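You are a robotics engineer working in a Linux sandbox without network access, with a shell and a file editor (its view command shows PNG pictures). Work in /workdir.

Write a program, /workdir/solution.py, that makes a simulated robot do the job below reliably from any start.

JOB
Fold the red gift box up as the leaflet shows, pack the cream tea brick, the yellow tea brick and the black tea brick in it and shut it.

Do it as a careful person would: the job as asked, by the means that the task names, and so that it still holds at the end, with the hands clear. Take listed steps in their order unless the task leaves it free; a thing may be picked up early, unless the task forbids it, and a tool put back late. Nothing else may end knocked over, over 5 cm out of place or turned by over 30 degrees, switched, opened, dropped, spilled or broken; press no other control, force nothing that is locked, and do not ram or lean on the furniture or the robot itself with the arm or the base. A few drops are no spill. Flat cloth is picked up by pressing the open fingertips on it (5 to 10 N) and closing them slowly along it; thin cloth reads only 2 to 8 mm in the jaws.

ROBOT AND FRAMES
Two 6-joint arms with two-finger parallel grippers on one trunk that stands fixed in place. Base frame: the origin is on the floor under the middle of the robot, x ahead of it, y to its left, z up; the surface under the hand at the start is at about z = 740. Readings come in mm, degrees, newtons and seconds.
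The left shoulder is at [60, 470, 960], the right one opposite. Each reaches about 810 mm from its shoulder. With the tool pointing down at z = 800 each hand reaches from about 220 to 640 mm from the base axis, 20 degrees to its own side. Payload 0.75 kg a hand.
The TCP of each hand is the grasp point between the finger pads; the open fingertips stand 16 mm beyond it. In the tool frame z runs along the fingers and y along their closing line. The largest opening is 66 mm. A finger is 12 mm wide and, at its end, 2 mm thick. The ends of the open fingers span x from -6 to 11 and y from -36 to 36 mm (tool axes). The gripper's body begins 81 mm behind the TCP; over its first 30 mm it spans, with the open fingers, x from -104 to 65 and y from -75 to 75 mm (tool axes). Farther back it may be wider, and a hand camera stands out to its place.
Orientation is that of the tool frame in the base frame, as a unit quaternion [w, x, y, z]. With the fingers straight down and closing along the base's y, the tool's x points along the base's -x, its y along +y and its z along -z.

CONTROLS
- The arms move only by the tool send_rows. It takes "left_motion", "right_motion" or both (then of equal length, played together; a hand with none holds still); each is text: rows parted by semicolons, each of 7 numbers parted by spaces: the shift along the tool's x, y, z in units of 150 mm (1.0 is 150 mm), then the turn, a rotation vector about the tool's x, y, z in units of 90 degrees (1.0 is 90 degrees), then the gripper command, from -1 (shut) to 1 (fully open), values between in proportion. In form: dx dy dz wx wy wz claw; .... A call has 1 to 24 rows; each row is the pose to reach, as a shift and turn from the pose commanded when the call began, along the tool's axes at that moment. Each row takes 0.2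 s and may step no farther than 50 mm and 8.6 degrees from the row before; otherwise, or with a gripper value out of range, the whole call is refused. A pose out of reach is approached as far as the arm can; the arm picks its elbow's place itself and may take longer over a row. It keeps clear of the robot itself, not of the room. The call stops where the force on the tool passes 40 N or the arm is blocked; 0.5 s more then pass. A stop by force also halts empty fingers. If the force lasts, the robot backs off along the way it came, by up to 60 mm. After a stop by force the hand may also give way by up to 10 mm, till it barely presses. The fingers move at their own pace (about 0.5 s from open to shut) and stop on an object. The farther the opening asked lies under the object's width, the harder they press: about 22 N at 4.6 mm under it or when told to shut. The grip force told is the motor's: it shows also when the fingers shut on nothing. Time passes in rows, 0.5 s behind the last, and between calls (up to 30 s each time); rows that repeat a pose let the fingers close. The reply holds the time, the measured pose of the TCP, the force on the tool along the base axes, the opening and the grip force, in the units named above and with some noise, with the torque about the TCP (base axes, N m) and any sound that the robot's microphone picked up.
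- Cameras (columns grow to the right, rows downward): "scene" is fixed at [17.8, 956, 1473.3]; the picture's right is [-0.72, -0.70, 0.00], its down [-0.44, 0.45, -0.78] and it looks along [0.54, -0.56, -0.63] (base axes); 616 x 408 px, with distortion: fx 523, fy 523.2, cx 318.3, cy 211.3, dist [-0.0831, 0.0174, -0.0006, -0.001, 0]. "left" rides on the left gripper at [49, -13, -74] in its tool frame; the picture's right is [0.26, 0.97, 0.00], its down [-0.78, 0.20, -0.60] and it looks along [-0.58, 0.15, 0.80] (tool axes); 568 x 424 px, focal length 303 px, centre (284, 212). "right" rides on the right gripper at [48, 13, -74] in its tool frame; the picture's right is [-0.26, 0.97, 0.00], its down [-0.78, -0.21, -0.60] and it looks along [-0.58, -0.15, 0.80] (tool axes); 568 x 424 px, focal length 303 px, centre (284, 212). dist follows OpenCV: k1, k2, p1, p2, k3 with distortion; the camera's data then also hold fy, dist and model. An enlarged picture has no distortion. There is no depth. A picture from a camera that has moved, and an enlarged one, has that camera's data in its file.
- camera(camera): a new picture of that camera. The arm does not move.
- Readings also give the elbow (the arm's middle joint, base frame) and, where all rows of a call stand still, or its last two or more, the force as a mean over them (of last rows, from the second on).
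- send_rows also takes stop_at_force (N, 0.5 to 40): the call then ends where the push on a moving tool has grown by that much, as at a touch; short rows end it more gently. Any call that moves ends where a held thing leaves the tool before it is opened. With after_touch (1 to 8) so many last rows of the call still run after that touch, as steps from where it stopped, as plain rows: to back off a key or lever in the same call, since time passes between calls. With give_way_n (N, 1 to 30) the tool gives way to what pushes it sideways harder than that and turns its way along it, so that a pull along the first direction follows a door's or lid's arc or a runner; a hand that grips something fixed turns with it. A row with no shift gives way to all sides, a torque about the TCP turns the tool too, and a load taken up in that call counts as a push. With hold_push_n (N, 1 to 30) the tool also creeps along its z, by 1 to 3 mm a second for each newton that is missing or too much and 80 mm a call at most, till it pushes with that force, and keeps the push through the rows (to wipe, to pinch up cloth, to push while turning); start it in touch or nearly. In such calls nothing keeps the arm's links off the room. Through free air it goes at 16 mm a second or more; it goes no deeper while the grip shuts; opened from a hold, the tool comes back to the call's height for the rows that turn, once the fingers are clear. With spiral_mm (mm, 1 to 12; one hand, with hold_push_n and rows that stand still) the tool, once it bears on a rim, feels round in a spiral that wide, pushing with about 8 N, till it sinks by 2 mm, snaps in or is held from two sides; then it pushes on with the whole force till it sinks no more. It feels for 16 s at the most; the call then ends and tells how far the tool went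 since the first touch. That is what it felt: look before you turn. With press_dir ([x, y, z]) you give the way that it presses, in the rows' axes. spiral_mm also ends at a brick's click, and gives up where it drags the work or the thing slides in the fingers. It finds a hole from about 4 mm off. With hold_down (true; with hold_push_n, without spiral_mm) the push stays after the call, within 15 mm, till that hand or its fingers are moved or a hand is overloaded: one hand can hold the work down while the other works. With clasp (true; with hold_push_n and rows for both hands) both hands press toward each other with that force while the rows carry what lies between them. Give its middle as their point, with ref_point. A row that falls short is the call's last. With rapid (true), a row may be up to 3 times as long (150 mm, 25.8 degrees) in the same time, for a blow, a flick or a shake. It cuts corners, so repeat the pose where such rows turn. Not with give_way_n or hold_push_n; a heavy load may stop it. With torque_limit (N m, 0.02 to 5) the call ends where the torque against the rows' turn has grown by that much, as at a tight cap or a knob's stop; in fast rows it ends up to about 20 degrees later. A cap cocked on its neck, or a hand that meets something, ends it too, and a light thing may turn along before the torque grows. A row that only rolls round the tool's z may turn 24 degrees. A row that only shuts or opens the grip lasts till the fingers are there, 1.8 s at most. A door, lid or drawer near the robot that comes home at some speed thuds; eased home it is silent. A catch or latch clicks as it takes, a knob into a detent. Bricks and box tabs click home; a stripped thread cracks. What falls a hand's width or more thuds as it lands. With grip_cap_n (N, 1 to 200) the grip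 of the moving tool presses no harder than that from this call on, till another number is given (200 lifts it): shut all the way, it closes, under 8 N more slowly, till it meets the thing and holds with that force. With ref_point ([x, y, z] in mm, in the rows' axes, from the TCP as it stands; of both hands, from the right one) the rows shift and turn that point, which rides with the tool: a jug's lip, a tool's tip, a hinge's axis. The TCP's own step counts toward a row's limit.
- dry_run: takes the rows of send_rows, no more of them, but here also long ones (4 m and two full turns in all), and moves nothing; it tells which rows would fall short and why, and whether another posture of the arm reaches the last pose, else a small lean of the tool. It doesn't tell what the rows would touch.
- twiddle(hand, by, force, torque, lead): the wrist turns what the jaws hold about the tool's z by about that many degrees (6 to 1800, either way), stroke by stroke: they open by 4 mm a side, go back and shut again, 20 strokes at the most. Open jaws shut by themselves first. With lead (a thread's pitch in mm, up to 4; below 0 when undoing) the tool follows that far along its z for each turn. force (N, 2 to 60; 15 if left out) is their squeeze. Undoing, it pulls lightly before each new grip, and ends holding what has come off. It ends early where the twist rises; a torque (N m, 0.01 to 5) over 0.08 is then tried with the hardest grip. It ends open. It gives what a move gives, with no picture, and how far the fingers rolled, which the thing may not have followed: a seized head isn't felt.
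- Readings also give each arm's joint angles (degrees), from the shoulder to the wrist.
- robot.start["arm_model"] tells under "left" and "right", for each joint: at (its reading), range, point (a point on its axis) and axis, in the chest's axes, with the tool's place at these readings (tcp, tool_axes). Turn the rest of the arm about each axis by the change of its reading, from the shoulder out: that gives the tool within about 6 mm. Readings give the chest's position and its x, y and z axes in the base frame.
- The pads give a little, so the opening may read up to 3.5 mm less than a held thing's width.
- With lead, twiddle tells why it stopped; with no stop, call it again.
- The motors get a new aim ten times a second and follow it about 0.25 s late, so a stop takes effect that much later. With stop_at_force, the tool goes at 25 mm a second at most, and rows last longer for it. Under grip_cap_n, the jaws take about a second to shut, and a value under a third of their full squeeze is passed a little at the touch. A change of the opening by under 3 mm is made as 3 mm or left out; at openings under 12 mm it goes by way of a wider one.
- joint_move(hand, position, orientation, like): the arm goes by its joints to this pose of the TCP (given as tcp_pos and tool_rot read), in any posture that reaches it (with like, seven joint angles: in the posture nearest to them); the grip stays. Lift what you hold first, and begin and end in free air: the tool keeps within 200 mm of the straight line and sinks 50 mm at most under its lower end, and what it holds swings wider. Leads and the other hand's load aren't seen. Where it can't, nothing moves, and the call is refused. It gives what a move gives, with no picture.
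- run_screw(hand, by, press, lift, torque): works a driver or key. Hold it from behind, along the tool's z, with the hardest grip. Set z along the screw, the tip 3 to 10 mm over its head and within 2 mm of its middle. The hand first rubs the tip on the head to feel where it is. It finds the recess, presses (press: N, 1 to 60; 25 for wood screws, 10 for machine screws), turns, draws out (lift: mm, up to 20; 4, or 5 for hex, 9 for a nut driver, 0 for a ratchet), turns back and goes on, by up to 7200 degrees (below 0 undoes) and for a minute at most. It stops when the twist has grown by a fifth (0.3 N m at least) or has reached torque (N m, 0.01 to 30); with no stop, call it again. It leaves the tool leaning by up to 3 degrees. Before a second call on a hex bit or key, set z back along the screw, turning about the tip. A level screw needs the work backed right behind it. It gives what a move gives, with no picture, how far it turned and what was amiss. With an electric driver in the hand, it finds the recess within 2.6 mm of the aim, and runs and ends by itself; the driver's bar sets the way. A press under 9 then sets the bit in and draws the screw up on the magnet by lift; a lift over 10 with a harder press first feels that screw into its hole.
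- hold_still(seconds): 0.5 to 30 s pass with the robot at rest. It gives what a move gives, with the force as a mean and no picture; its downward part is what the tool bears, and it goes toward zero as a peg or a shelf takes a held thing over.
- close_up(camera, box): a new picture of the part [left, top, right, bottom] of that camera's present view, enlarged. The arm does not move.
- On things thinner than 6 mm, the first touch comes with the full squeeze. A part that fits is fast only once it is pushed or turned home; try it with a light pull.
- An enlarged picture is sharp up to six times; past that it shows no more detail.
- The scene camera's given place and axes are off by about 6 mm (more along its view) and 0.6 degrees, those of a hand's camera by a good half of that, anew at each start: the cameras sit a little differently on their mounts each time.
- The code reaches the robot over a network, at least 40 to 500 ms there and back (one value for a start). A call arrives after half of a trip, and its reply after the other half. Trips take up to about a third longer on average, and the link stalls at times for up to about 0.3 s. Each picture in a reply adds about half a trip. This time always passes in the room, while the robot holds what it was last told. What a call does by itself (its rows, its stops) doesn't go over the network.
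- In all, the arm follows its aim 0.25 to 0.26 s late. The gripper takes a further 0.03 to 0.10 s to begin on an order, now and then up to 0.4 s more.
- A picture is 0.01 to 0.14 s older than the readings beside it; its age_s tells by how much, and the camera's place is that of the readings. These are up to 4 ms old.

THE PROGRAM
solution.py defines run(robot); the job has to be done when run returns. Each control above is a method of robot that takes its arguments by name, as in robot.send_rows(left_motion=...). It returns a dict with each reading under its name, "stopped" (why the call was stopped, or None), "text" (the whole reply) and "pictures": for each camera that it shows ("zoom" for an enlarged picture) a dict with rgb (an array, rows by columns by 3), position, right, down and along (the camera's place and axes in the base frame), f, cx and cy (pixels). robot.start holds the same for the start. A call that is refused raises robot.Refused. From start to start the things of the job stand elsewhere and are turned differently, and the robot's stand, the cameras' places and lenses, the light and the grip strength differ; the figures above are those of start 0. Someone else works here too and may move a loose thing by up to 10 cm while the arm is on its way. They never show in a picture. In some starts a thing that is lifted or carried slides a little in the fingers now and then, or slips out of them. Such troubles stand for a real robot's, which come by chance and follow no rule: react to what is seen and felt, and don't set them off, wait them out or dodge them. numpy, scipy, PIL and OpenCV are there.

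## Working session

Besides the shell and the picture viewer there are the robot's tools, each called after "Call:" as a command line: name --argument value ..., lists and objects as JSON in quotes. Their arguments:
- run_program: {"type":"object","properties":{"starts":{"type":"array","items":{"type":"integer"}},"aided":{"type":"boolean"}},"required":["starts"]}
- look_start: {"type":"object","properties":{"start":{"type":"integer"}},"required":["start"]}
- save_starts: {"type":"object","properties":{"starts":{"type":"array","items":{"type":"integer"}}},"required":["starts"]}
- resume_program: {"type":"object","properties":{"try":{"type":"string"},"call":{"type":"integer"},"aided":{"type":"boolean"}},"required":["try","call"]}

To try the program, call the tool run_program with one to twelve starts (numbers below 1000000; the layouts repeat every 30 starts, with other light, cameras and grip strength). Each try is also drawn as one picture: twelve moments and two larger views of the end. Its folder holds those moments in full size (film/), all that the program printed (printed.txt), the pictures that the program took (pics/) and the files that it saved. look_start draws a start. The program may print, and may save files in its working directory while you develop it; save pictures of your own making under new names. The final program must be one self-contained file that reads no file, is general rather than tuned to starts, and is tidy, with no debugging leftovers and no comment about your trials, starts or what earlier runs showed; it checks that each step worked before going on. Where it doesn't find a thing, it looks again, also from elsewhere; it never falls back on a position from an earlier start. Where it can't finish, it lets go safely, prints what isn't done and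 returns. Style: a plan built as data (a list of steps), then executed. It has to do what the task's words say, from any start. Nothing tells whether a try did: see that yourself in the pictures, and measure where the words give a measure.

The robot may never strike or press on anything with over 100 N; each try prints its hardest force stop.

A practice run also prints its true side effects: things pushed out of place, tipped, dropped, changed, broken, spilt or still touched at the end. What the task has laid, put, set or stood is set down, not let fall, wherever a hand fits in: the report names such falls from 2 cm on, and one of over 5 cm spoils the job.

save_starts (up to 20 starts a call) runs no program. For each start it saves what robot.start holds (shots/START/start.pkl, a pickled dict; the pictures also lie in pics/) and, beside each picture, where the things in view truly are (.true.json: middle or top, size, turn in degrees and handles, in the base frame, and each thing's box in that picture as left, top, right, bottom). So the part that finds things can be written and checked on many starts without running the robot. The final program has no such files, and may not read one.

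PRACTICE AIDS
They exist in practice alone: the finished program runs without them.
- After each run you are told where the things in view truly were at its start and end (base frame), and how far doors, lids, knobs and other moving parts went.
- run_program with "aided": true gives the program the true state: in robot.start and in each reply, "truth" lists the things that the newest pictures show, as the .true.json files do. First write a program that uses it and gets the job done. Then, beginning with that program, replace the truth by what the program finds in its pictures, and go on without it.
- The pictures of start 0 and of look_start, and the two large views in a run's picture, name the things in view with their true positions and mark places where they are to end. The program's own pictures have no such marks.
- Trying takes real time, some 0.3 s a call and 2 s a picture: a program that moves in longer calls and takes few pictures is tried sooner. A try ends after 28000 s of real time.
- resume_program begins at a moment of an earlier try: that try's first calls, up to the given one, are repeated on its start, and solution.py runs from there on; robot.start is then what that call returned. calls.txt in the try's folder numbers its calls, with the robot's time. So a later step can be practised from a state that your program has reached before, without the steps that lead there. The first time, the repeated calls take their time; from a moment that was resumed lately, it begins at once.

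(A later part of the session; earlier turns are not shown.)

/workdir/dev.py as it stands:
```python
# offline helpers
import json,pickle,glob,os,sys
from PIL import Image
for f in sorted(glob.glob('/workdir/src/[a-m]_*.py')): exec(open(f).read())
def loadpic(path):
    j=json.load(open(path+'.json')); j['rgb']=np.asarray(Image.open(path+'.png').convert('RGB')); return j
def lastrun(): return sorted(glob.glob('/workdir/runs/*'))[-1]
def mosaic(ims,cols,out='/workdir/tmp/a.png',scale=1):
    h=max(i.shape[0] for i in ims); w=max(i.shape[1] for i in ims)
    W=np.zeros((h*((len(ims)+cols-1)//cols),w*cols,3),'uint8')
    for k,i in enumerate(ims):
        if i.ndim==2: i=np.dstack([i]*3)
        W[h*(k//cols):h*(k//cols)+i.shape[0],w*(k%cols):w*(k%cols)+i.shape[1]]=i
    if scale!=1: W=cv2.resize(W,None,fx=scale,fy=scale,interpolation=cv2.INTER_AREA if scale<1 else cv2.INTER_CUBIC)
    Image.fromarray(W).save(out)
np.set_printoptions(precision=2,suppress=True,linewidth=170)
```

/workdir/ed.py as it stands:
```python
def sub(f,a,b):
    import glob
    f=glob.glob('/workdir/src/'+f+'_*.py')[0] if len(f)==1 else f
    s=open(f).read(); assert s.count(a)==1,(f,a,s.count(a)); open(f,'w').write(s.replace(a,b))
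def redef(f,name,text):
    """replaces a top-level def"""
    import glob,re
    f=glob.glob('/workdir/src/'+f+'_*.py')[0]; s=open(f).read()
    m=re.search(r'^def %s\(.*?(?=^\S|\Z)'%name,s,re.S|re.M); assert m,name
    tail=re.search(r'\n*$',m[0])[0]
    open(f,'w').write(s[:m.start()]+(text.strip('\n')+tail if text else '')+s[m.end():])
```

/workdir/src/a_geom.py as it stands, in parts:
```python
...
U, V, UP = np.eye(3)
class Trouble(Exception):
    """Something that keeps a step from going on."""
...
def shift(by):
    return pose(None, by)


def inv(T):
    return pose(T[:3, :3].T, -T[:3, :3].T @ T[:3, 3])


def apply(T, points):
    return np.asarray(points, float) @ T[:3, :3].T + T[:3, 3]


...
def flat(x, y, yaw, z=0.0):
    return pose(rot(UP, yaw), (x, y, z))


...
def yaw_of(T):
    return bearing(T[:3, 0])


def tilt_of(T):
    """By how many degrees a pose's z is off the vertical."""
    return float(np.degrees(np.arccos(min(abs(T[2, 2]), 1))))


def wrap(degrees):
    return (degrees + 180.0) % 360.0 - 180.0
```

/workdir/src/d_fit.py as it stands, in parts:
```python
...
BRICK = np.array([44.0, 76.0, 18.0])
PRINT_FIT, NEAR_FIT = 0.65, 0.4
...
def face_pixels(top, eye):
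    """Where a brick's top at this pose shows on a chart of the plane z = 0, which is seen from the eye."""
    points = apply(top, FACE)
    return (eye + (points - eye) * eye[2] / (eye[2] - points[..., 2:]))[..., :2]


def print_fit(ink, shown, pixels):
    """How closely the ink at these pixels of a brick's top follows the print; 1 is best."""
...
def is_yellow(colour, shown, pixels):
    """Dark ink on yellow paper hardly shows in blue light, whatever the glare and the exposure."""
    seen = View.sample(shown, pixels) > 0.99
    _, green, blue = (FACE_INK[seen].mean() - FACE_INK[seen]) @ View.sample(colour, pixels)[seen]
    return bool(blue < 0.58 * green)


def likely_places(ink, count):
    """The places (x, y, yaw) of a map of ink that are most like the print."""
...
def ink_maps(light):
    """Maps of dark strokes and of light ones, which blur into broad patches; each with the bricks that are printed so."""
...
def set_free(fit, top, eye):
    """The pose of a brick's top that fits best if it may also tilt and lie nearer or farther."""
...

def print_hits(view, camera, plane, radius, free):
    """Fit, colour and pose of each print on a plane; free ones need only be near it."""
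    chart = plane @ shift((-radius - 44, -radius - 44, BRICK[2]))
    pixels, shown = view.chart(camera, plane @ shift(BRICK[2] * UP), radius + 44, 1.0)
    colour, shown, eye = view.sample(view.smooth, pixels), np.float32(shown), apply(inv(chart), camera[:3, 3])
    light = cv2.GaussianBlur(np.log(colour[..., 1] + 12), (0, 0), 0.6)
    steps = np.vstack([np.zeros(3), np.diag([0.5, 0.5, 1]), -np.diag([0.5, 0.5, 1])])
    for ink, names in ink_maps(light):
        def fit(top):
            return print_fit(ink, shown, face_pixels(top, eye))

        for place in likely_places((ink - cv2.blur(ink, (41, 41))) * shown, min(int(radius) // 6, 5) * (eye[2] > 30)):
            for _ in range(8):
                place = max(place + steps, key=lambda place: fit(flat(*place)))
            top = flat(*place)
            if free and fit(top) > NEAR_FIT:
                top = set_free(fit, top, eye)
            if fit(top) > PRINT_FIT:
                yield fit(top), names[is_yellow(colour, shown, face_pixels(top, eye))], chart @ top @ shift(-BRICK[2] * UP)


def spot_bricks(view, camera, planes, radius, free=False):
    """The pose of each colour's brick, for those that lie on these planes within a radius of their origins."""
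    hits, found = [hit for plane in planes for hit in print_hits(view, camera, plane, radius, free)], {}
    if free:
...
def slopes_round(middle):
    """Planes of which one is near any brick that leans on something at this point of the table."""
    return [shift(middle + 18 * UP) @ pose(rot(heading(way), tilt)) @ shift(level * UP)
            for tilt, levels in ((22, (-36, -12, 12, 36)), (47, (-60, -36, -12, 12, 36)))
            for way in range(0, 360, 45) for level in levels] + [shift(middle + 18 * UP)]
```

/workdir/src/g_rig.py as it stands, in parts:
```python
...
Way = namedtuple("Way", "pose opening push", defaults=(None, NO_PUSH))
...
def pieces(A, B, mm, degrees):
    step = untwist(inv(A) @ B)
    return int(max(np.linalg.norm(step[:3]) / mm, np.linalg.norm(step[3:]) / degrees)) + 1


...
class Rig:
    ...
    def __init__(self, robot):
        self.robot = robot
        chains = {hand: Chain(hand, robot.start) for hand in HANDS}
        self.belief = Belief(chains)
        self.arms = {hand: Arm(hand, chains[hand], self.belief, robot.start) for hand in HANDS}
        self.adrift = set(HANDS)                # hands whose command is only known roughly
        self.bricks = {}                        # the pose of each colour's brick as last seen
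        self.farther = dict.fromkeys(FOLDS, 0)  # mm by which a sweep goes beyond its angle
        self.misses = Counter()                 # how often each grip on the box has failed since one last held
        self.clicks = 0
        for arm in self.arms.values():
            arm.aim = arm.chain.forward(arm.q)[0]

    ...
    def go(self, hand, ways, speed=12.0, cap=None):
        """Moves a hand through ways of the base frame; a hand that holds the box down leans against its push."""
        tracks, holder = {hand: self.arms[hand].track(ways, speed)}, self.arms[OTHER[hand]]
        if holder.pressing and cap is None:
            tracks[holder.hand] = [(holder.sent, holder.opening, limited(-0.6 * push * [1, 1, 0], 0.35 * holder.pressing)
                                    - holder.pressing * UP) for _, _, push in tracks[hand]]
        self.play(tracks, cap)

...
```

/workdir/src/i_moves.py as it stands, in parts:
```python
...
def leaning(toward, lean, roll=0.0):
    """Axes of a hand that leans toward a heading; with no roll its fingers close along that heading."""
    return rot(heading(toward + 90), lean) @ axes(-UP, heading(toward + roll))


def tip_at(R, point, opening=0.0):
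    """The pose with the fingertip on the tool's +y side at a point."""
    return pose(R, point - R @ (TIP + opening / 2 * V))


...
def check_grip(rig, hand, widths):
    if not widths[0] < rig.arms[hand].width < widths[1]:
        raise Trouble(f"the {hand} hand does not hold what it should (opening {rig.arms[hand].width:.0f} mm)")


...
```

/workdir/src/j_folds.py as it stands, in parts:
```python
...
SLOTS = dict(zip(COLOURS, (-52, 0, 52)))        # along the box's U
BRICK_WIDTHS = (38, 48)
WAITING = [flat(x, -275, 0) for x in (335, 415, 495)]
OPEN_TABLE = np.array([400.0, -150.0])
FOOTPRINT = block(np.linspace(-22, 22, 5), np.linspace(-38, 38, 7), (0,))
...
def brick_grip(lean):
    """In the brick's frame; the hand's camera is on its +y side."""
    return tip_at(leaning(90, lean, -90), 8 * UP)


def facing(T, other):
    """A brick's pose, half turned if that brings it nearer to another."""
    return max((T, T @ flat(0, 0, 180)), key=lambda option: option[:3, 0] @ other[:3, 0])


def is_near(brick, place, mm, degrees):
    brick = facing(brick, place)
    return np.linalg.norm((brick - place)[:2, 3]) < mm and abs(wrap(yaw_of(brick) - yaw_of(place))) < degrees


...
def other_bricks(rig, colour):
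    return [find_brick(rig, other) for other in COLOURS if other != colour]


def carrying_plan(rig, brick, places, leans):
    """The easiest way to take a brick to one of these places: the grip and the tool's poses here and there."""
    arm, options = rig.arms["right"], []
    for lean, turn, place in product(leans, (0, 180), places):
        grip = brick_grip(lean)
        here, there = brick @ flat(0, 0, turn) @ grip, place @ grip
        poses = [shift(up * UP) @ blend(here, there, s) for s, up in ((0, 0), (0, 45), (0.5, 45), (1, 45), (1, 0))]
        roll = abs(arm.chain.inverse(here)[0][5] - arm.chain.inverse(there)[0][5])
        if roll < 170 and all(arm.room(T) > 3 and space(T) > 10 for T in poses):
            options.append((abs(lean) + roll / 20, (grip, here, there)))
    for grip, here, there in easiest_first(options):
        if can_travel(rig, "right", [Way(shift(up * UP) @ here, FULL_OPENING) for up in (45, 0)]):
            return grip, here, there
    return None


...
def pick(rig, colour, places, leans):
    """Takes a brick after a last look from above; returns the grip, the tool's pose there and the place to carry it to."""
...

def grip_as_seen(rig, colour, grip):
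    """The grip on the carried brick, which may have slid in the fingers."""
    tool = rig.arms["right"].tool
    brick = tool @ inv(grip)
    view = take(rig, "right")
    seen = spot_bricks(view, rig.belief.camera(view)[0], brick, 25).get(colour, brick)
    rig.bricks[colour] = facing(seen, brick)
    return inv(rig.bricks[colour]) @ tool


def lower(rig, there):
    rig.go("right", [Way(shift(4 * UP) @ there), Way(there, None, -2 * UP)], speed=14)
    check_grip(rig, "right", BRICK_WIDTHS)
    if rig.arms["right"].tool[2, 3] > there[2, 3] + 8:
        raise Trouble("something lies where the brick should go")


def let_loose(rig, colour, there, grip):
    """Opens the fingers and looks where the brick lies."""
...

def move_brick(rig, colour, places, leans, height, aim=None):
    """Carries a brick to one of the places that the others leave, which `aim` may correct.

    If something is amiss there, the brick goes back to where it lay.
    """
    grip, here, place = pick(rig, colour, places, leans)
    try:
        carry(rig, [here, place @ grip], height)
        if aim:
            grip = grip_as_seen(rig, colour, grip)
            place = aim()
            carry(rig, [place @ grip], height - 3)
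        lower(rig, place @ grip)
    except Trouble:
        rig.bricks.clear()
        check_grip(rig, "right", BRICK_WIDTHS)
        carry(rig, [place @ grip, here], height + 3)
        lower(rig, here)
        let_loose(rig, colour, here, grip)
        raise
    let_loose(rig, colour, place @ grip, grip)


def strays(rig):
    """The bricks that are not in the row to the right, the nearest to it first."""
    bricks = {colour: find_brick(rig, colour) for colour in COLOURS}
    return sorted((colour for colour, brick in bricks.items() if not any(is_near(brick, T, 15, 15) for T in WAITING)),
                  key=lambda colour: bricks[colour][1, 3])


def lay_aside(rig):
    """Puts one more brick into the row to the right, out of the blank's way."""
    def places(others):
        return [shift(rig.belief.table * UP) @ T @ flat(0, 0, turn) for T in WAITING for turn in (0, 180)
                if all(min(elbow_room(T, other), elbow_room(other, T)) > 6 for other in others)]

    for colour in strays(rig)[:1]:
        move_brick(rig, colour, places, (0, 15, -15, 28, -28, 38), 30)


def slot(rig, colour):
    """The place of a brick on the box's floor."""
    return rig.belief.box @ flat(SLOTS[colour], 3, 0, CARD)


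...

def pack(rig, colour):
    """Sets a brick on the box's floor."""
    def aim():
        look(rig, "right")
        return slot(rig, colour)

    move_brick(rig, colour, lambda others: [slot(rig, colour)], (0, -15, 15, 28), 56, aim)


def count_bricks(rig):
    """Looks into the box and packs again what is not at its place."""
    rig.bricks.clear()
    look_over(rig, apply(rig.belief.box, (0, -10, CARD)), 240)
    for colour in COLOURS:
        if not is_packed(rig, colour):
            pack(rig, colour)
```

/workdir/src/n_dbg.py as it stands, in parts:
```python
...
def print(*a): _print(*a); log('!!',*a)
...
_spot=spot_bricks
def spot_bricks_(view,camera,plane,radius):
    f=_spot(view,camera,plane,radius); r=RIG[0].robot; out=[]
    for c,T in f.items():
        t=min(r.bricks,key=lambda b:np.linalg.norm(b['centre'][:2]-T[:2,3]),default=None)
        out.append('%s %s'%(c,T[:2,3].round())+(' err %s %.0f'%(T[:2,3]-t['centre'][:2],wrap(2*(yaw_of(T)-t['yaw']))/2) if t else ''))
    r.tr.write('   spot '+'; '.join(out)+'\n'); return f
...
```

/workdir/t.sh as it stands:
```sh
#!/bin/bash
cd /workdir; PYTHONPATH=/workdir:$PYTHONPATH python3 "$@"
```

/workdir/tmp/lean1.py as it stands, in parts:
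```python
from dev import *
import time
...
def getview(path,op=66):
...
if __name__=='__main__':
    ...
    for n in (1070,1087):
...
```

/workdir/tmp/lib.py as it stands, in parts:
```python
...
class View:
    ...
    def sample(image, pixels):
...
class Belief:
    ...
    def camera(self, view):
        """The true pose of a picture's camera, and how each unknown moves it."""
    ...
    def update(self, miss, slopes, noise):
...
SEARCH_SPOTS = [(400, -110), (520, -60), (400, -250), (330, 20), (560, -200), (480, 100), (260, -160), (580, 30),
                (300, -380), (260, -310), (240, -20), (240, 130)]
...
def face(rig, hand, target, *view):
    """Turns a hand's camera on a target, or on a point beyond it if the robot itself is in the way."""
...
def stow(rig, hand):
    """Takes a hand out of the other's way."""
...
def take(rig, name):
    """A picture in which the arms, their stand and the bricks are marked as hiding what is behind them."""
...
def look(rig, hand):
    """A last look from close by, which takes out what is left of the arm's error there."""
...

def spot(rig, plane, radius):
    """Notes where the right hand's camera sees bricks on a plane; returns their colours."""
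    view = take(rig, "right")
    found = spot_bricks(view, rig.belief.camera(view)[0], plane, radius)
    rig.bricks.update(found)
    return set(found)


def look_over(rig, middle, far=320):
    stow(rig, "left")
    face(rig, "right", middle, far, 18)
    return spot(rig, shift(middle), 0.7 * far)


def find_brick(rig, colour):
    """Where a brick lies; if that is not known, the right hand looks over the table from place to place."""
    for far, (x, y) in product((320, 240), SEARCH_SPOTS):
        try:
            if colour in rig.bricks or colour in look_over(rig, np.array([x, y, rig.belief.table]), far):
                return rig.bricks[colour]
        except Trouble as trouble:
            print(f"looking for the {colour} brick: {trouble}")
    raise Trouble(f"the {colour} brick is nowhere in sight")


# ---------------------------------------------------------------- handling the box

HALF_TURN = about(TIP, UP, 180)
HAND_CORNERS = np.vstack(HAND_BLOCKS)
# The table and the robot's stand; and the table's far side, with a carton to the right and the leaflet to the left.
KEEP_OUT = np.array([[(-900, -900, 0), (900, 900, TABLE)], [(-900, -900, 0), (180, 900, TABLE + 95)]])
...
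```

```bash
cd /workdir && python3 - <<'E'
from ed import *
redef('d','print_hits','''
def print_hits(view, camera, plane, radius, free):
    """Fit, colour and pose of each print on a plane; free ones need only be near it."""
    chart = plane @ shift((-radius - 44, -radius - 44, BRICK[2]))
    eye = apply(inv(chart), camera[:3, 3])
    if eye[2] < 30:
        return
    pixels, shown = view.chart(camera, plane @ shift(BRICK[2] * UP), radius + 44, 1.0)
    colour, shown = view.sample(view.smooth, pixels), np.float32(shown)
    light = cv2.GaussianBlur(np.log(colour[..., 1] + 12), (0, 0), 0.6)
    steps = np.vstack([np.zeros(3), np.diag([0.5, 0.5, 1]), -np.diag([0.5, 0.5, 1])])
    for ink, names in ink_maps(light):
        def fit(top):
            return print_fit(ink, shown, face_pixels(top, eye))

        for place in likely_places((ink - cv2.blur(ink, (41, 41))) * shown, 5 if radius > 20 else 1):
            for _ in range(8):
                place = max(place + steps, key=lambda option: fit(flat(*option)))
            top = flat(*place)
            if free and fit(top) > NEAR_FIT:
                top = set_free(fit, top, eye)
            if fit(top) > PRINT_FIT:
                yield fit(top), names[is_yellow(colour, shown, face_pixels(top, eye))], chart @ top @ shift(-BRICK[2] * UP)
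''')
redef('h','spot','''
def spot(rig, plane, radius):
    """Notes where the right hand's camera sees bricks on a level plane, or one near a tilted pose; returns their colours."""
    view, free = take(rig, "right"), tilt_of(plane) > 1
    found = spot_bricks(view, rig.belief.camera(view)[0], [plane], 25 if free else radius, free)
    rig.bricks.update(found)
    return set(found)
''')
redef('h','look_over','''
def look_over(rig, middle, far=320):
    stow(rig, "left")
    face(rig, "right", middle, far, 18)
    spot(rig, shift(middle), 0.7 * far)


def look_for_leaning(rig, middle):
    stow(rig, "left")
    face(rig, "right", middle, 220, 5)
    view = take(rig, "right")
    rig.bricks = {**spot_bricks(view, rig.belief.camera(view)[0], slopes_round(middle), 70, free=True), **rig.bricks}


def searches(rig):
    """Looks over the table from place to place, then at the box and the other bricks, on which a brick may lean."""
    for far, (x, y) in product((320, 240), SEARCH_SPOTS):
        yield partial(look_over, rig, np.array([x, y, rig.belief.table]), far)
    on_box = [rig.belief.box @ shift((u, v, 0)) for v in (-50, 30) for u in (0, -60, 60)]
    for T in on_box + list(rig.bricks.values()):
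        yield partial(look_for_leaning, rig, T[:3, 3])
''')
redef('h','find_brick','''
def find_brick(rig, colour):
    """Where a brick lies; if that is not known, the right hand searches for it."""
    for search in searches(rig):
        if colour in rig.bricks:
            break
        try:
            search()
        except Trouble as trouble:
            print(f"looking for the {colour} brick: {trouble}")
    if colour not in rig.bricks:
        raise Trouble(f"the {colour} brick is nowhere in sight")
    return rig.bricks[colour]
''')
sub('j','''BRICK_WIDTHS = (38, 48)
''','''BRICK_WIDTHS = (38, 48)
LOW, HIGH = 30, 62                              # heights at which a brick clears other bricks, and the box's walls
''')
sub('j','leaning(90, lean, -90), 8 * UP)','leaning(90, lean, -90), 6 * UP)')
sub('j','''    return np.linalg.norm((brick - place)[:2, 3]) < mm and abs(wrap(yaw_of(brick) - yaw_of(place))) < degrees''',
'''    return pieces(brick, place, mm, degrees) == 1''')
sub('j','''    brick = facing(brick, place)
    return pieces(brick, place, mm, degrees) == 1''','''    return pieces(facing(brick, place), place, mm, degrees) == 1''')
sub('j','options.append((abs(lean) + roll / 20, (grip, here, there)))','options.append((max(tilt_of(here), tilt_of(there)) + roll / 20, (grip, here, there)))')
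redef('j','carry','''
def carry(rig, *stations):
    """Carries the brick through stations, each a pose of the tool and a height over that."""
    rig.go("right", [Way(shift(height * UP) @ T) for T, height in stations], speed=20)
    check_grip(rig, "right", BRICK_WIDTHS)
''')
redef('j','grip_as_seen','''
def see_held(rig, colour, grip):
    """Notes the pose of the carried brick, which may have slid in the fingers; returns whether it is seen lying level."""
    view, brick = take(rig, "right"), rig.arms["right"].tool @ inv(grip)
    found = spot_bricks(view, rig.belief.camera(view)[0], [brick], 25)
    rig.bricks[colour] = facing(found.get(colour, brick), brick)
    return colour in found
''')
redef('j','move_brick','''
def move_brick(rig, colour, places, leans, convey):
    """Takes a brick, has it conveyed over one of the places that the others leave and sets it down.

    If something is amiss on the way, the brick goes back to where it lay.
    """
    grip, here, place = pick(rig, colour, places, leans)
    try:
        grip, place = convey(grip, here, place)
        lower(rig, place @ grip)
    except Trouble:
        rig.bricks.clear()
        check_grip(rig, "right", BRICK_WIDTHS)
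        now = rig.arms["right"].goal
        carry(rig, (now, (here - now)[2, 3] + HIGH + 3), (here, HIGH + 3))
        lower(rig, here)
        let_loose(rig, colour, here, grip)
        raise
    let_loose(rig, colour, place @ grip, grip)
''')
sub('j','''    for colour in strays(rig)[:1]:
        move_brick(rig, colour, places, (0, 15, -15, 28, -28, 38), 30)
''','''    def convey(grip, here, place):
        carry(rig, (here, LOW), (place @ grip, LOW))
        return grip, place

    for colour in strays(rig)[:1]:
        move_brick(rig, colour, places, (0, 15, -15, 28, -28, 38), convey)
''')
redef('j','pack','''
def pack(rig, colour):
    """Sets a brick on the box's floor. It crosses the front wall straight before its place, after a look at the grip."""
    def convey(grip, here, place):
        before = place @ shift(-125 * V) @ grip
        if apply(inv(place), here[:3, 3])[1] > -125:
            carry(rig, (here, HIGH))
        else:
            carry(rig, (here, LOW), (before, LOW), (before, HIGH))
            if not see_held(rig, colour, grip) and not rig.misses[colour]:
                rig.misses[colour] += 1
                raise Trouble(f"the {colour} brick has slid in the fingers")
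        carry(rig, (place @ grip, HIGH))
        see_held(rig, colour, grip)
        grip = inv(rig.bricks[colour]) @ rig.arms["right"].tool
        look(rig, "right")
        carry(rig, (slot(rig, colour) @ grip, HIGH - 3))
        return grip, slot(rig, colour)

    move_brick(rig, colour, lambda others: [slot(rig, colour)], (0, -15, 15, 28, -28), convey)
''')
sub('g','# how often each grip on the box has failed since one last held','# how often each grip has failed since the box was last moved')
sub('n','def spot_bricks_(view,camera,plane,radius):\n    f=_spot(view,camera,plane,radius)','def spot_bricks_(view,camera,plane,radius,free=False):\n    f=_spot(view,camera,plane,radius,free)')
sub('n',"""' err %s %.0f'%(T[:2,3]-t['centre'][:2],wrap(2*(yaw_of(T)-t['yaw']))/2)""","""' err %s %.0f tilt %.0f(%.0f)'%(apply(T,9*UP)-t['centre'],wrap(2*(yaw_of(T)-t['yaw']))/2,tilt_of(T),t.get('tilt',0))""")
E
grep -n "is_near\|look_over" src/*.py | cut -c1-170; cat > tmp/held.py <<'E'
from dev import *
exec(open('/workdir/tmp/lean1.py').read().split("if __name__")[0].split('\n',1)[1])
# in-hand pictures: two right pictures with consecutive numbers
for d in sorted(glob.glob('/workdir/runs/12[26]_start*')):
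    ns=sorted(int(os.path.basename(f).split('_')[0]) for f in glob.glob(d+'/pics/*_right.png')); out=[]
    for n in ns:
        if n+1 in ns and n>500:
            v,T=getview(d+'/pics/%d_right'%n,44); best=(0,'-')
            for lean in (0,-15,15,28):
                brick=T@inv(tip_at(leaning(90,lean,-90),8*UP))
                if tilt_of(brick)<9:
                    for f,c,B in print_hits(v,v.read,brick,25,False): best=max(best,(round(f,2),c,tuple((inv(brick)@B)[:2,3].round())))
            out.append(best)
    print(d[-12:],out)
E
./t.sh tmp/held.py | sed 's/np.float64//g'
```

```text
src/h_look.py:260:def look_over(rig, middle, far=320):
src/h_look.py:276:        yield partial(look_over, rig, np.array([x, y, rig.belief.table]), far)
src/j_folds.py:388:def is_near(brick, place, mm, degrees):
src/j_folds.py:448:        if colour in spot(rig, brick, 130) and is_near(rig.bricks[colour], brick, 8, 8):
src/j_folds.py:513:    return sorted((colour for colour, brick in bricks.items() if not any(is_near(brick, T, 15, 15) for T in WAITING)),
src/j_folds.py:537:    return is_near(find_brick(rig, colour), slot(rig, colour), 12, 10)
src/j_folds.py:564:    look_over(rig, apply(rig.belief.box, (0, -10, CARD)), 240)
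122_start118 [(0.87, 'cream', ((2.0), (3.0))), (0.83, 'yellow', ((2.0), (4.0))), (0.78, 'black', ((2.0), (2.0)))]
/122_start37 [(0.83, 'cream', ((-0.0), (3.0))), (0.88, 'yellow', ((0.0), (4.0))), (0.78, 'black', ((0.0), (4.0)))]
/122_start50 [(0.87, 'cream', ((-1.0), (-3.0))), (0.84, 'yellow', ((-1.0), (-3.0))), (0.82, 'black', ((-0.0), (-3.0)))]
/122_start51 [(0.72, 'cream', ((-2.0), (-4.0))), (0.73, 'yellow', ((-3.0), (-2.0))), (0, '-')]
/122_start52 [(0.82, 'cream', ((-1.0), (-7.0))), (0.76, 'yellow', ((-1.0), (-3.0))), (0.75, 'black', ((-2.0), (-5.0)))]
/122_start55 []
/122_start56 [(0.87, 'cream', ((2.0), (-1.0))), (0.85, 'yellow', ((2.0), (-0.0))), (0.74, 'black', ((2.0), (-2.0)))]
/122_start75 []
/122_start77 [(0.79, 'cream', ((-2.0), (-1.0))), (0.82, 'yellow', ((-2.0), (-0.0))), (0.78, 'black', ((-2.0), (-2.0)))]
/122_start83 [(0.84, 'cream', ((-2.0), (-4.0))), (0.85, 'yellow', ((-2.0), (-5.0))), (0.81, 'black', ((-2.0), (-5.0)))]
126_start105 [(0.75, 'cream', ((1.0), (-1.0))), (0, '-'), (0, '-')]
/126_start65 [(0.77, 'cream', ((1.0), (-4.0))), (0.79, 'yellow', ((0.0), (-2.0))), (0.68, 'black', ((0.0), (-7.0)))]
/126_start66 [(0, '-'), (0.69, 'yellow', ((2.0), (-3.0))), (0, '-')]
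/126_start67 [(0.85, 'cream', ((0.0), (-3.0))), (0.82, 'yellow', ((-0.0), (-4.0))), (0.75, 'black', ((0.0), (-3.0)))]
/126_start68 [(0.78, 'cream', ((2.0), (-3.0))), (0.79, 'yellow', ((3.0), (-4.0))), (0.75, 'black', ((2.0), (-6.0)))]
/126_start69 [(0.87, 'cream', ((3.0), (1.0))), (0.85, 'yellow', ((4.0), (2.0))), (0.65, 'black', ((4.0), (4.0)))]
/126_start70 [(0.73, 'cream', ((-0.0), (-2.0))), (0.66, 'yellow', ((0.0), (-1.0))), (0.68, 'black', ((-1.0), (-1.0)))]
/126_start71 [(0.85, 'cream', ((-1.0), (2.0))), (0.87, 'yellow', ((-2.0), (3.0))), (0.77, 'black', ((-2.0), (2.0)))]
/126_start73 [(0.87, 'cream', ((-3.0), (3.0))), (0, '-')]
/126_start85 [(0, '-'), (0.7, 'yellow', ((1.0), (-2.0))), (0, '-')]
```

```bash
cd /workdir && ls && wc -l src/*.py && diff -r src snap/126/src | head -500
```

```text
an1.py
an2.py
an3.py
an4.py
an5.py
an6.py
an_g.py
build.sh
dev.py
dv.py
ed.py
lg.sh
mk.sh
old
ov.py
pics
rep.py
ro.sh
runs
shots
sn.py
snap
solution.py
src
start0
t.sh
tmp
tr.sh
   118 src/a_geom.py
    90 src/b_box.py
    64 src/c_view.py
   252 src/d_fit.py
    94 src/e_arm.py
   211 src/f_belief.py
   230 src/g_rig.py
   293 src/h_look.py
   334 src/i_moves.py
   567 src/j_folds.py
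   127 src/k_plan.py
   135 src/n_dbg.py
  2515 total
diff -r src/a_geom.py snap/126/src/a_geom.py
15c15
< from scipy import linalg, optimize
---
> from scipy import linalg
110,114d109
< 
< 
< def tilt_of(T):
<     """By how many degrees a pose's z is off the vertical."""
<     return float(np.degrees(np.arccos(min(abs(T[2, 2]), 1))))
diff -r src/d_fit.py snap/126/src/d_fit.py
120c120
< PRINT_FIT, NEAR_FIT = 0.65, 0.4
---
> PRINT_FIT = 0.65
155,162c155,157
< def face_pixels(top, eye):
<     """Where a brick's top at this pose shows on a chart of the plane z = 0, which is seen from the eye."""
<     points = apply(top, FACE)
<     return (eye + (points - eye) * eye[2] / (eye[2] - points[..., 2:]))[..., :2]
< 
< 
< def print_fit(ink, shown, pixels):
<     """How closely the ink at these pixels of a brick's top follows the print; 1 is best."""
---
> def print_fit(ink, shown, place):
>     """How closely the ink on a brick's top at this place (x, y, yaw) follows the print; 1 is best."""
>     pixels = apply(flat(*place), FACE)[..., :2]
170c165
< def is_yellow(colour, shown, pixels):
---
> def is_yellow(colour, shown, place):
171a167
>     pixels = apply(flat(*place), FACE)[..., :2]
177c173
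< def likely_places(ink, count):
---
> def likely_places(ink, count=5):
203,218c199,200
< def set_free(fit, top, eye):
<     """The pose of a brick's top that fits best if it may also tilt and lie nearer or farther."""
<     def varied(x):
<         return shift(x[2] * (eye - top[:3, 3]) / 30) @ top @ twist(np.r_[x[:2], 0, x[3:] * [5, 5, 2]])
< 
<     simplex = np.vstack([np.zeros(6), np.eye(6)])
<     return varied(optimize.minimize(lambda x: -fit(varied(x)), np.zeros(6), method="Nelder-Mead",
<                                     options={"initial_simplex": simplex, "xatol": 0.05, "maxfev": 400}).x)
< 
< 
< def print_hits(view, camera, plane, radius, free):
<     """Fit, colour and pose of each print on a plane; free ones need only be near it."""
<     chart = plane @ shift((-radius - 44, -radius - 44, BRICK[2]))
<     eye = apply(inv(chart), camera[:3, 3])
<     if eye[2] < 30:
<         return
---
> def spot_bricks(view, camera, plane, radius):
>     """The pose of each colour's brick, for those that lie on a plane within a radius of its origin."""
221c203
<     light = cv2.GaussianBlur(np.log(colour[..., 1] + 12), (0, 0), 0.6)
---
>     light, hits, found = cv2.GaussianBlur(np.log(colour[..., 1] + 12), (0, 0), 0.6), [], {}
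224,227c206
<         def fit(top):
<             return print_fit(ink, shown, face_pixels(top, eye))
< 
<         for place in likely_places((ink - cv2.blur(ink, (41, 41))) * shown, 5 if radius > 20 else 1):
---
>         for place in likely_places((ink - cv2.blur(ink, (41, 41))) * shown):
229,243c208,214
<                 place = max(place + steps, key=lambda option: fit(flat(*option)))
<             top = flat(*place)
<             if free and fit(top) > NEAR_FIT:
<                 top = set_free(fit, top, eye)
<             if fit(top) > PRINT_FIT:
<                 yield fit(top), names[is_yellow(colour, shown, face_pixels(top, eye))], chart @ top @ shift(-BRICK[2] * UP)
< 
< 
< def spot_bricks(view, camera, planes, radius, free=False):
<     """The pose of each colour's brick, for those that lie on these planes within a radius of their origins."""
<     hits, found = [hit for plane in planes for hit in print_hits(view, camera, plane, radius, free)], {}
<     if free:
<         hits = [hit for _, _, T in hits for hit in print_hits(view, camera, T, 6, free)]
<     for _, name, T in sorted(hits, key=lambda hit: -hit[0]):
<         if all(np.linalg.norm((T - better)[:2, 3]) > 40 - 20 * free for better in found.values()):
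---
>                 place = max(place + steps, key=partial(print_fit, ink, shown))
>             fit = print_fit(ink, shown, place)
>             if fit > PRINT_FIT:
>                 hits.append((fit, names[is_yellow(colour, shown, place)], *(place - [radius + 44, radius + 44, 0])))
>     for _, name, *place in sorted(hits, reverse=True):
>         T = plane @ flat(*place)
>         if all(np.linalg.norm((T - better)[:2, 3]) > 40 for better in found.values()):
246,252d216
< 
< 
< def slopes_round(middle):
<     """Planes of which one is near any brick that leans on something at this point of the table."""
<     return [shift(middle + 18 * UP) @ pose(rot(heading(way), tilt)) @ shift(level * UP)
<             for tilt, levels in ((22, (-36, -12, 12, 36)), (47, (-60, -36, -12, 12, 36)))
<             for way in range(0, 360, 45) for level in levels] + [shift(middle + 18 * UP)]
diff -r src/g_rig.py snap/126/src/g_rig.py
134c134
<         self.misses = Counter()                 # how often each grip has failed since the box was last moved
---
>         self.misses = Counter()                 # how often each grip on the box has failed since one last held
diff -r src/h_look.py snap/126/src/h_look.py
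253,255c253,255
<     """Notes where the right hand's camera sees bricks on a level plane, or one near a tilted pose; returns their colours."""
<     view, free = take(rig, "right"), tilt_of(plane) > 1
<     found = spot_bricks(view, rig.belief.camera(view)[0], [plane], 25 if free else radius, free)
---
>     """Notes where the right hand's camera sees bricks on a plane; returns their colours."""
>     view = take(rig, "right")
>     found = spot_bricks(view, rig.belief.camera(view)[0], plane, radius)
263,279c263
<     spot(rig, shift(middle), 0.7 * far)
< 
< 
< def look_for_leaning(rig, middle):
<     stow(rig, "left")
<     face(rig, "right", middle, 220, 5)
<     view = take(rig, "right")
<     rig.bricks = {**spot_bricks(view, rig.belief.camera(view)[0], slopes_round(middle), 70, free=True), **rig.bricks}
< 
< 
< def searches(rig):
<     """Looks over the table from place to place, then at the box and the other bricks, on which a brick may lean."""
<     for far, (x, y) in product((320, 240), SEARCH_SPOTS):
<         yield partial(look_over, rig, np.array([x, y, rig.belief.table]), far)
<     on_box = [rig.belief.box @ shift((u, v, 0)) for v in (-50, 30) for u in (0, -60, 60)]
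<     for T in on_box + list(rig.bricks.values()):
<         yield partial(look_for_leaning, rig, T[:3, 3])
---
>     return spot(rig, shift(middle), 0.7 * far)
283,286c267,268
<     """Where a brick lies; if that is not known, the right hand searches for it."""
<     for search in searches(rig):
<         if colour in rig.bricks:
<             break
---
>     """Where a brick lies; if that is not known, the right hand looks over the table from place to place."""
>     for far, (x, y) in product((320, 240), SEARCH_SPOTS):
288c270,271
<             search()
---
>             if colour in rig.bricks or colour in look_over(rig, np.array([x, y, rig.belief.table]), far):
>                 return rig.bricks[colour]
291,293c274
<     if colour not in rig.bricks:
<         raise Trouble(f"the {colour} brick is nowhere in sight")
<     return rig.bricks[colour]
---
>     raise Trouble(f"the {colour} brick is nowhere in sight")
diff -r src/j_folds.py snap/126/src/j_folds.py
371d370
< LOW, HIGH = 30, 62                              # heights at which a brick clears other bricks, and the box's walls
380c379
<     return tip_at(leaning(90, lean, -90), 6 * UP)
---
>     return tip_at(leaning(90, lean, -90), 8 * UP)
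389c388,389
<     return pieces(facing(brick, place), place, mm, degrees) == 1
---
>     brick = facing(brick, place)
>     return np.linalg.norm((brick - place)[:2, 3]) < mm and abs(wrap(yaw_of(brick) - yaw_of(place))) < degrees
415c415
<             options.append((max(tilt_of(here), tilt_of(there)) + roll / 20, (grip, here, there)))
---
>             options.append((abs(lean) + roll / 20, (grip, here, there)))
459,461c459,461
< def carry(rig, *stations):
<     """Carries the brick through stations, each a pose of the tool and a height over that."""
<     rig.go("right", [Way(shift(height * UP) @ T) for T, height in stations], speed=20)
---
> def carry(rig, poses, height):
>     """Carries the brick at a height over these poses of the tool."""
>     rig.go("right", [Way(shift(height * UP) @ T) for T in poses], speed=20)
465,470c465,472
< def see_held(rig, colour, grip):
<     """Notes the pose of the carried brick, which may have slid in the fingers; returns whether it is seen lying level."""
<     view, brick = take(rig, "right"), rig.arms["right"].tool @ inv(grip)
<     found = spot_bricks(view, rig.belief.camera(view)[0], [brick], 25)
<     rig.bricks[colour] = facing(found.get(colour, brick), brick)
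<     return colour in found
---
> def grip_as_seen(rig, colour, grip):
>     """The grip on the carried brick, which may have slid in the fingers."""
>     tool = rig.arms["right"].tool
>     brick = tool @ inv(grip)
>     view = take(rig, "right")
>     seen = spot_bricks(view, rig.belief.camera(view)[0], brick, 25).get(colour, brick)
>     rig.bricks[colour] = facing(seen, brick)
>     return inv(rig.bricks[colour]) @ tool
490,491c492,493
< def move_brick(rig, colour, places, leans, convey):
<     """Takes a brick, has it conveyed over one of the places that the others leave and sets it down.
---
> def move_brick(rig, colour, places, leans, height, aim=None):
>     """Carries a brick to one of the places that the others leave, which `aim` may correct.
493c495
<     If something is amiss on the way, the brick goes back to where it lay.
---
>     If something is amiss there, the brick goes back to where it lay.
497c499,503
<         grip, place = convey(grip, here, place)
---
>         carry(rig, [here, place @ grip], height)
>         if aim:
>             grip = grip_as_seen(rig, colour, grip)
>             place = aim()
>             carry(rig, [place @ grip], height - 3)
502,503c508
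<         now = rig.arms["right"].goal
<         carry(rig, (now, (here - now)[2, 3] + HIGH + 3), (here, HIGH + 3))
---
>         carry(rig, [place @ grip, here], height + 3)
523,526d527
<     def convey(grip, here, place):
<         carry(rig, (here, LOW), (place @ grip, LOW))
<         return grip, place
< 
528c529
<         move_brick(rig, colour, places, (0, 15, -15, 28, -28, 38), convey)
---
>         move_brick(rig, colour, places, (0, 15, -15, 28, -28, 38), 30)
541,553c542,543
<     """Sets a brick on the box's floor. It crosses the front wall straight before its place, after a look at the grip."""
<     def convey(grip, here, place):
<         before = place @ shift(-125 * V) @ grip
<         if apply(inv(place), here[:3, 3])[1] > -125:
<             carry(rig, (here, HIGH))
<         else:
<             carry(rig, (here, LOW), (before, LOW), (before, HIGH))
<             if not see_held(rig, colour, grip) and not rig.misses[colour]:
<                 rig.misses[colour] += 1
<                 raise Trouble(f"the {colour} brick has slid in the fingers")
<         carry(rig, (place @ grip, HIGH))
<         see_held(rig, colour, grip)
<         grip = inv(rig.bricks[colour]) @ rig.arms["right"].tool
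---
>     """Sets a brick on the box's floor."""
>     def aim():
555,556c545
<         carry(rig, (slot(rig, colour) @ grip, HIGH - 3))
<         return grip, slot(rig, colour)
---
>         return slot(rig, colour)
558c547
<     move_brick(rig, colour, lambda others: [slot(rig, colour)], (0, -15, 15, 28, -28), convey)
---
>     move_brick(rig, colour, lambda others: [slot(rig, colour)], (0, -15, 15, 28), 56, aim)
diff -r src/n_dbg.py snap/126/src/n_dbg.py
97,98c97,98
< def spot_bricks_(view,camera,plane,radius,free=False):
<     f=_spot(view,camera,plane,radius,free); r=RIG[0].robot; out=[]
---
> def spot_bricks_(view,camera,plane,radius):
>     f=_spot(view,camera,plane,radius); r=RIG[0].robot; out=[]
101c101
<         out.append('%s %s'%(c,T[:2,3].round())+(' err %s %.0f tilt %.0f(%.0f)'%(apply(T,9*UP)-t['centre'],wrap(2*(yaw_of(T)-t['yaw']))/2,tilt_of(T),t.get('tilt',0)) if t else ''))
---
>         out.append('%s %s'%(c,T[:2,3].round())+(' err %s %.0f'%(T[:2,3]-t['centre'][:2],wrap(2*(yaw_of(T)-t['yaw']))/2) if t else ''))
```

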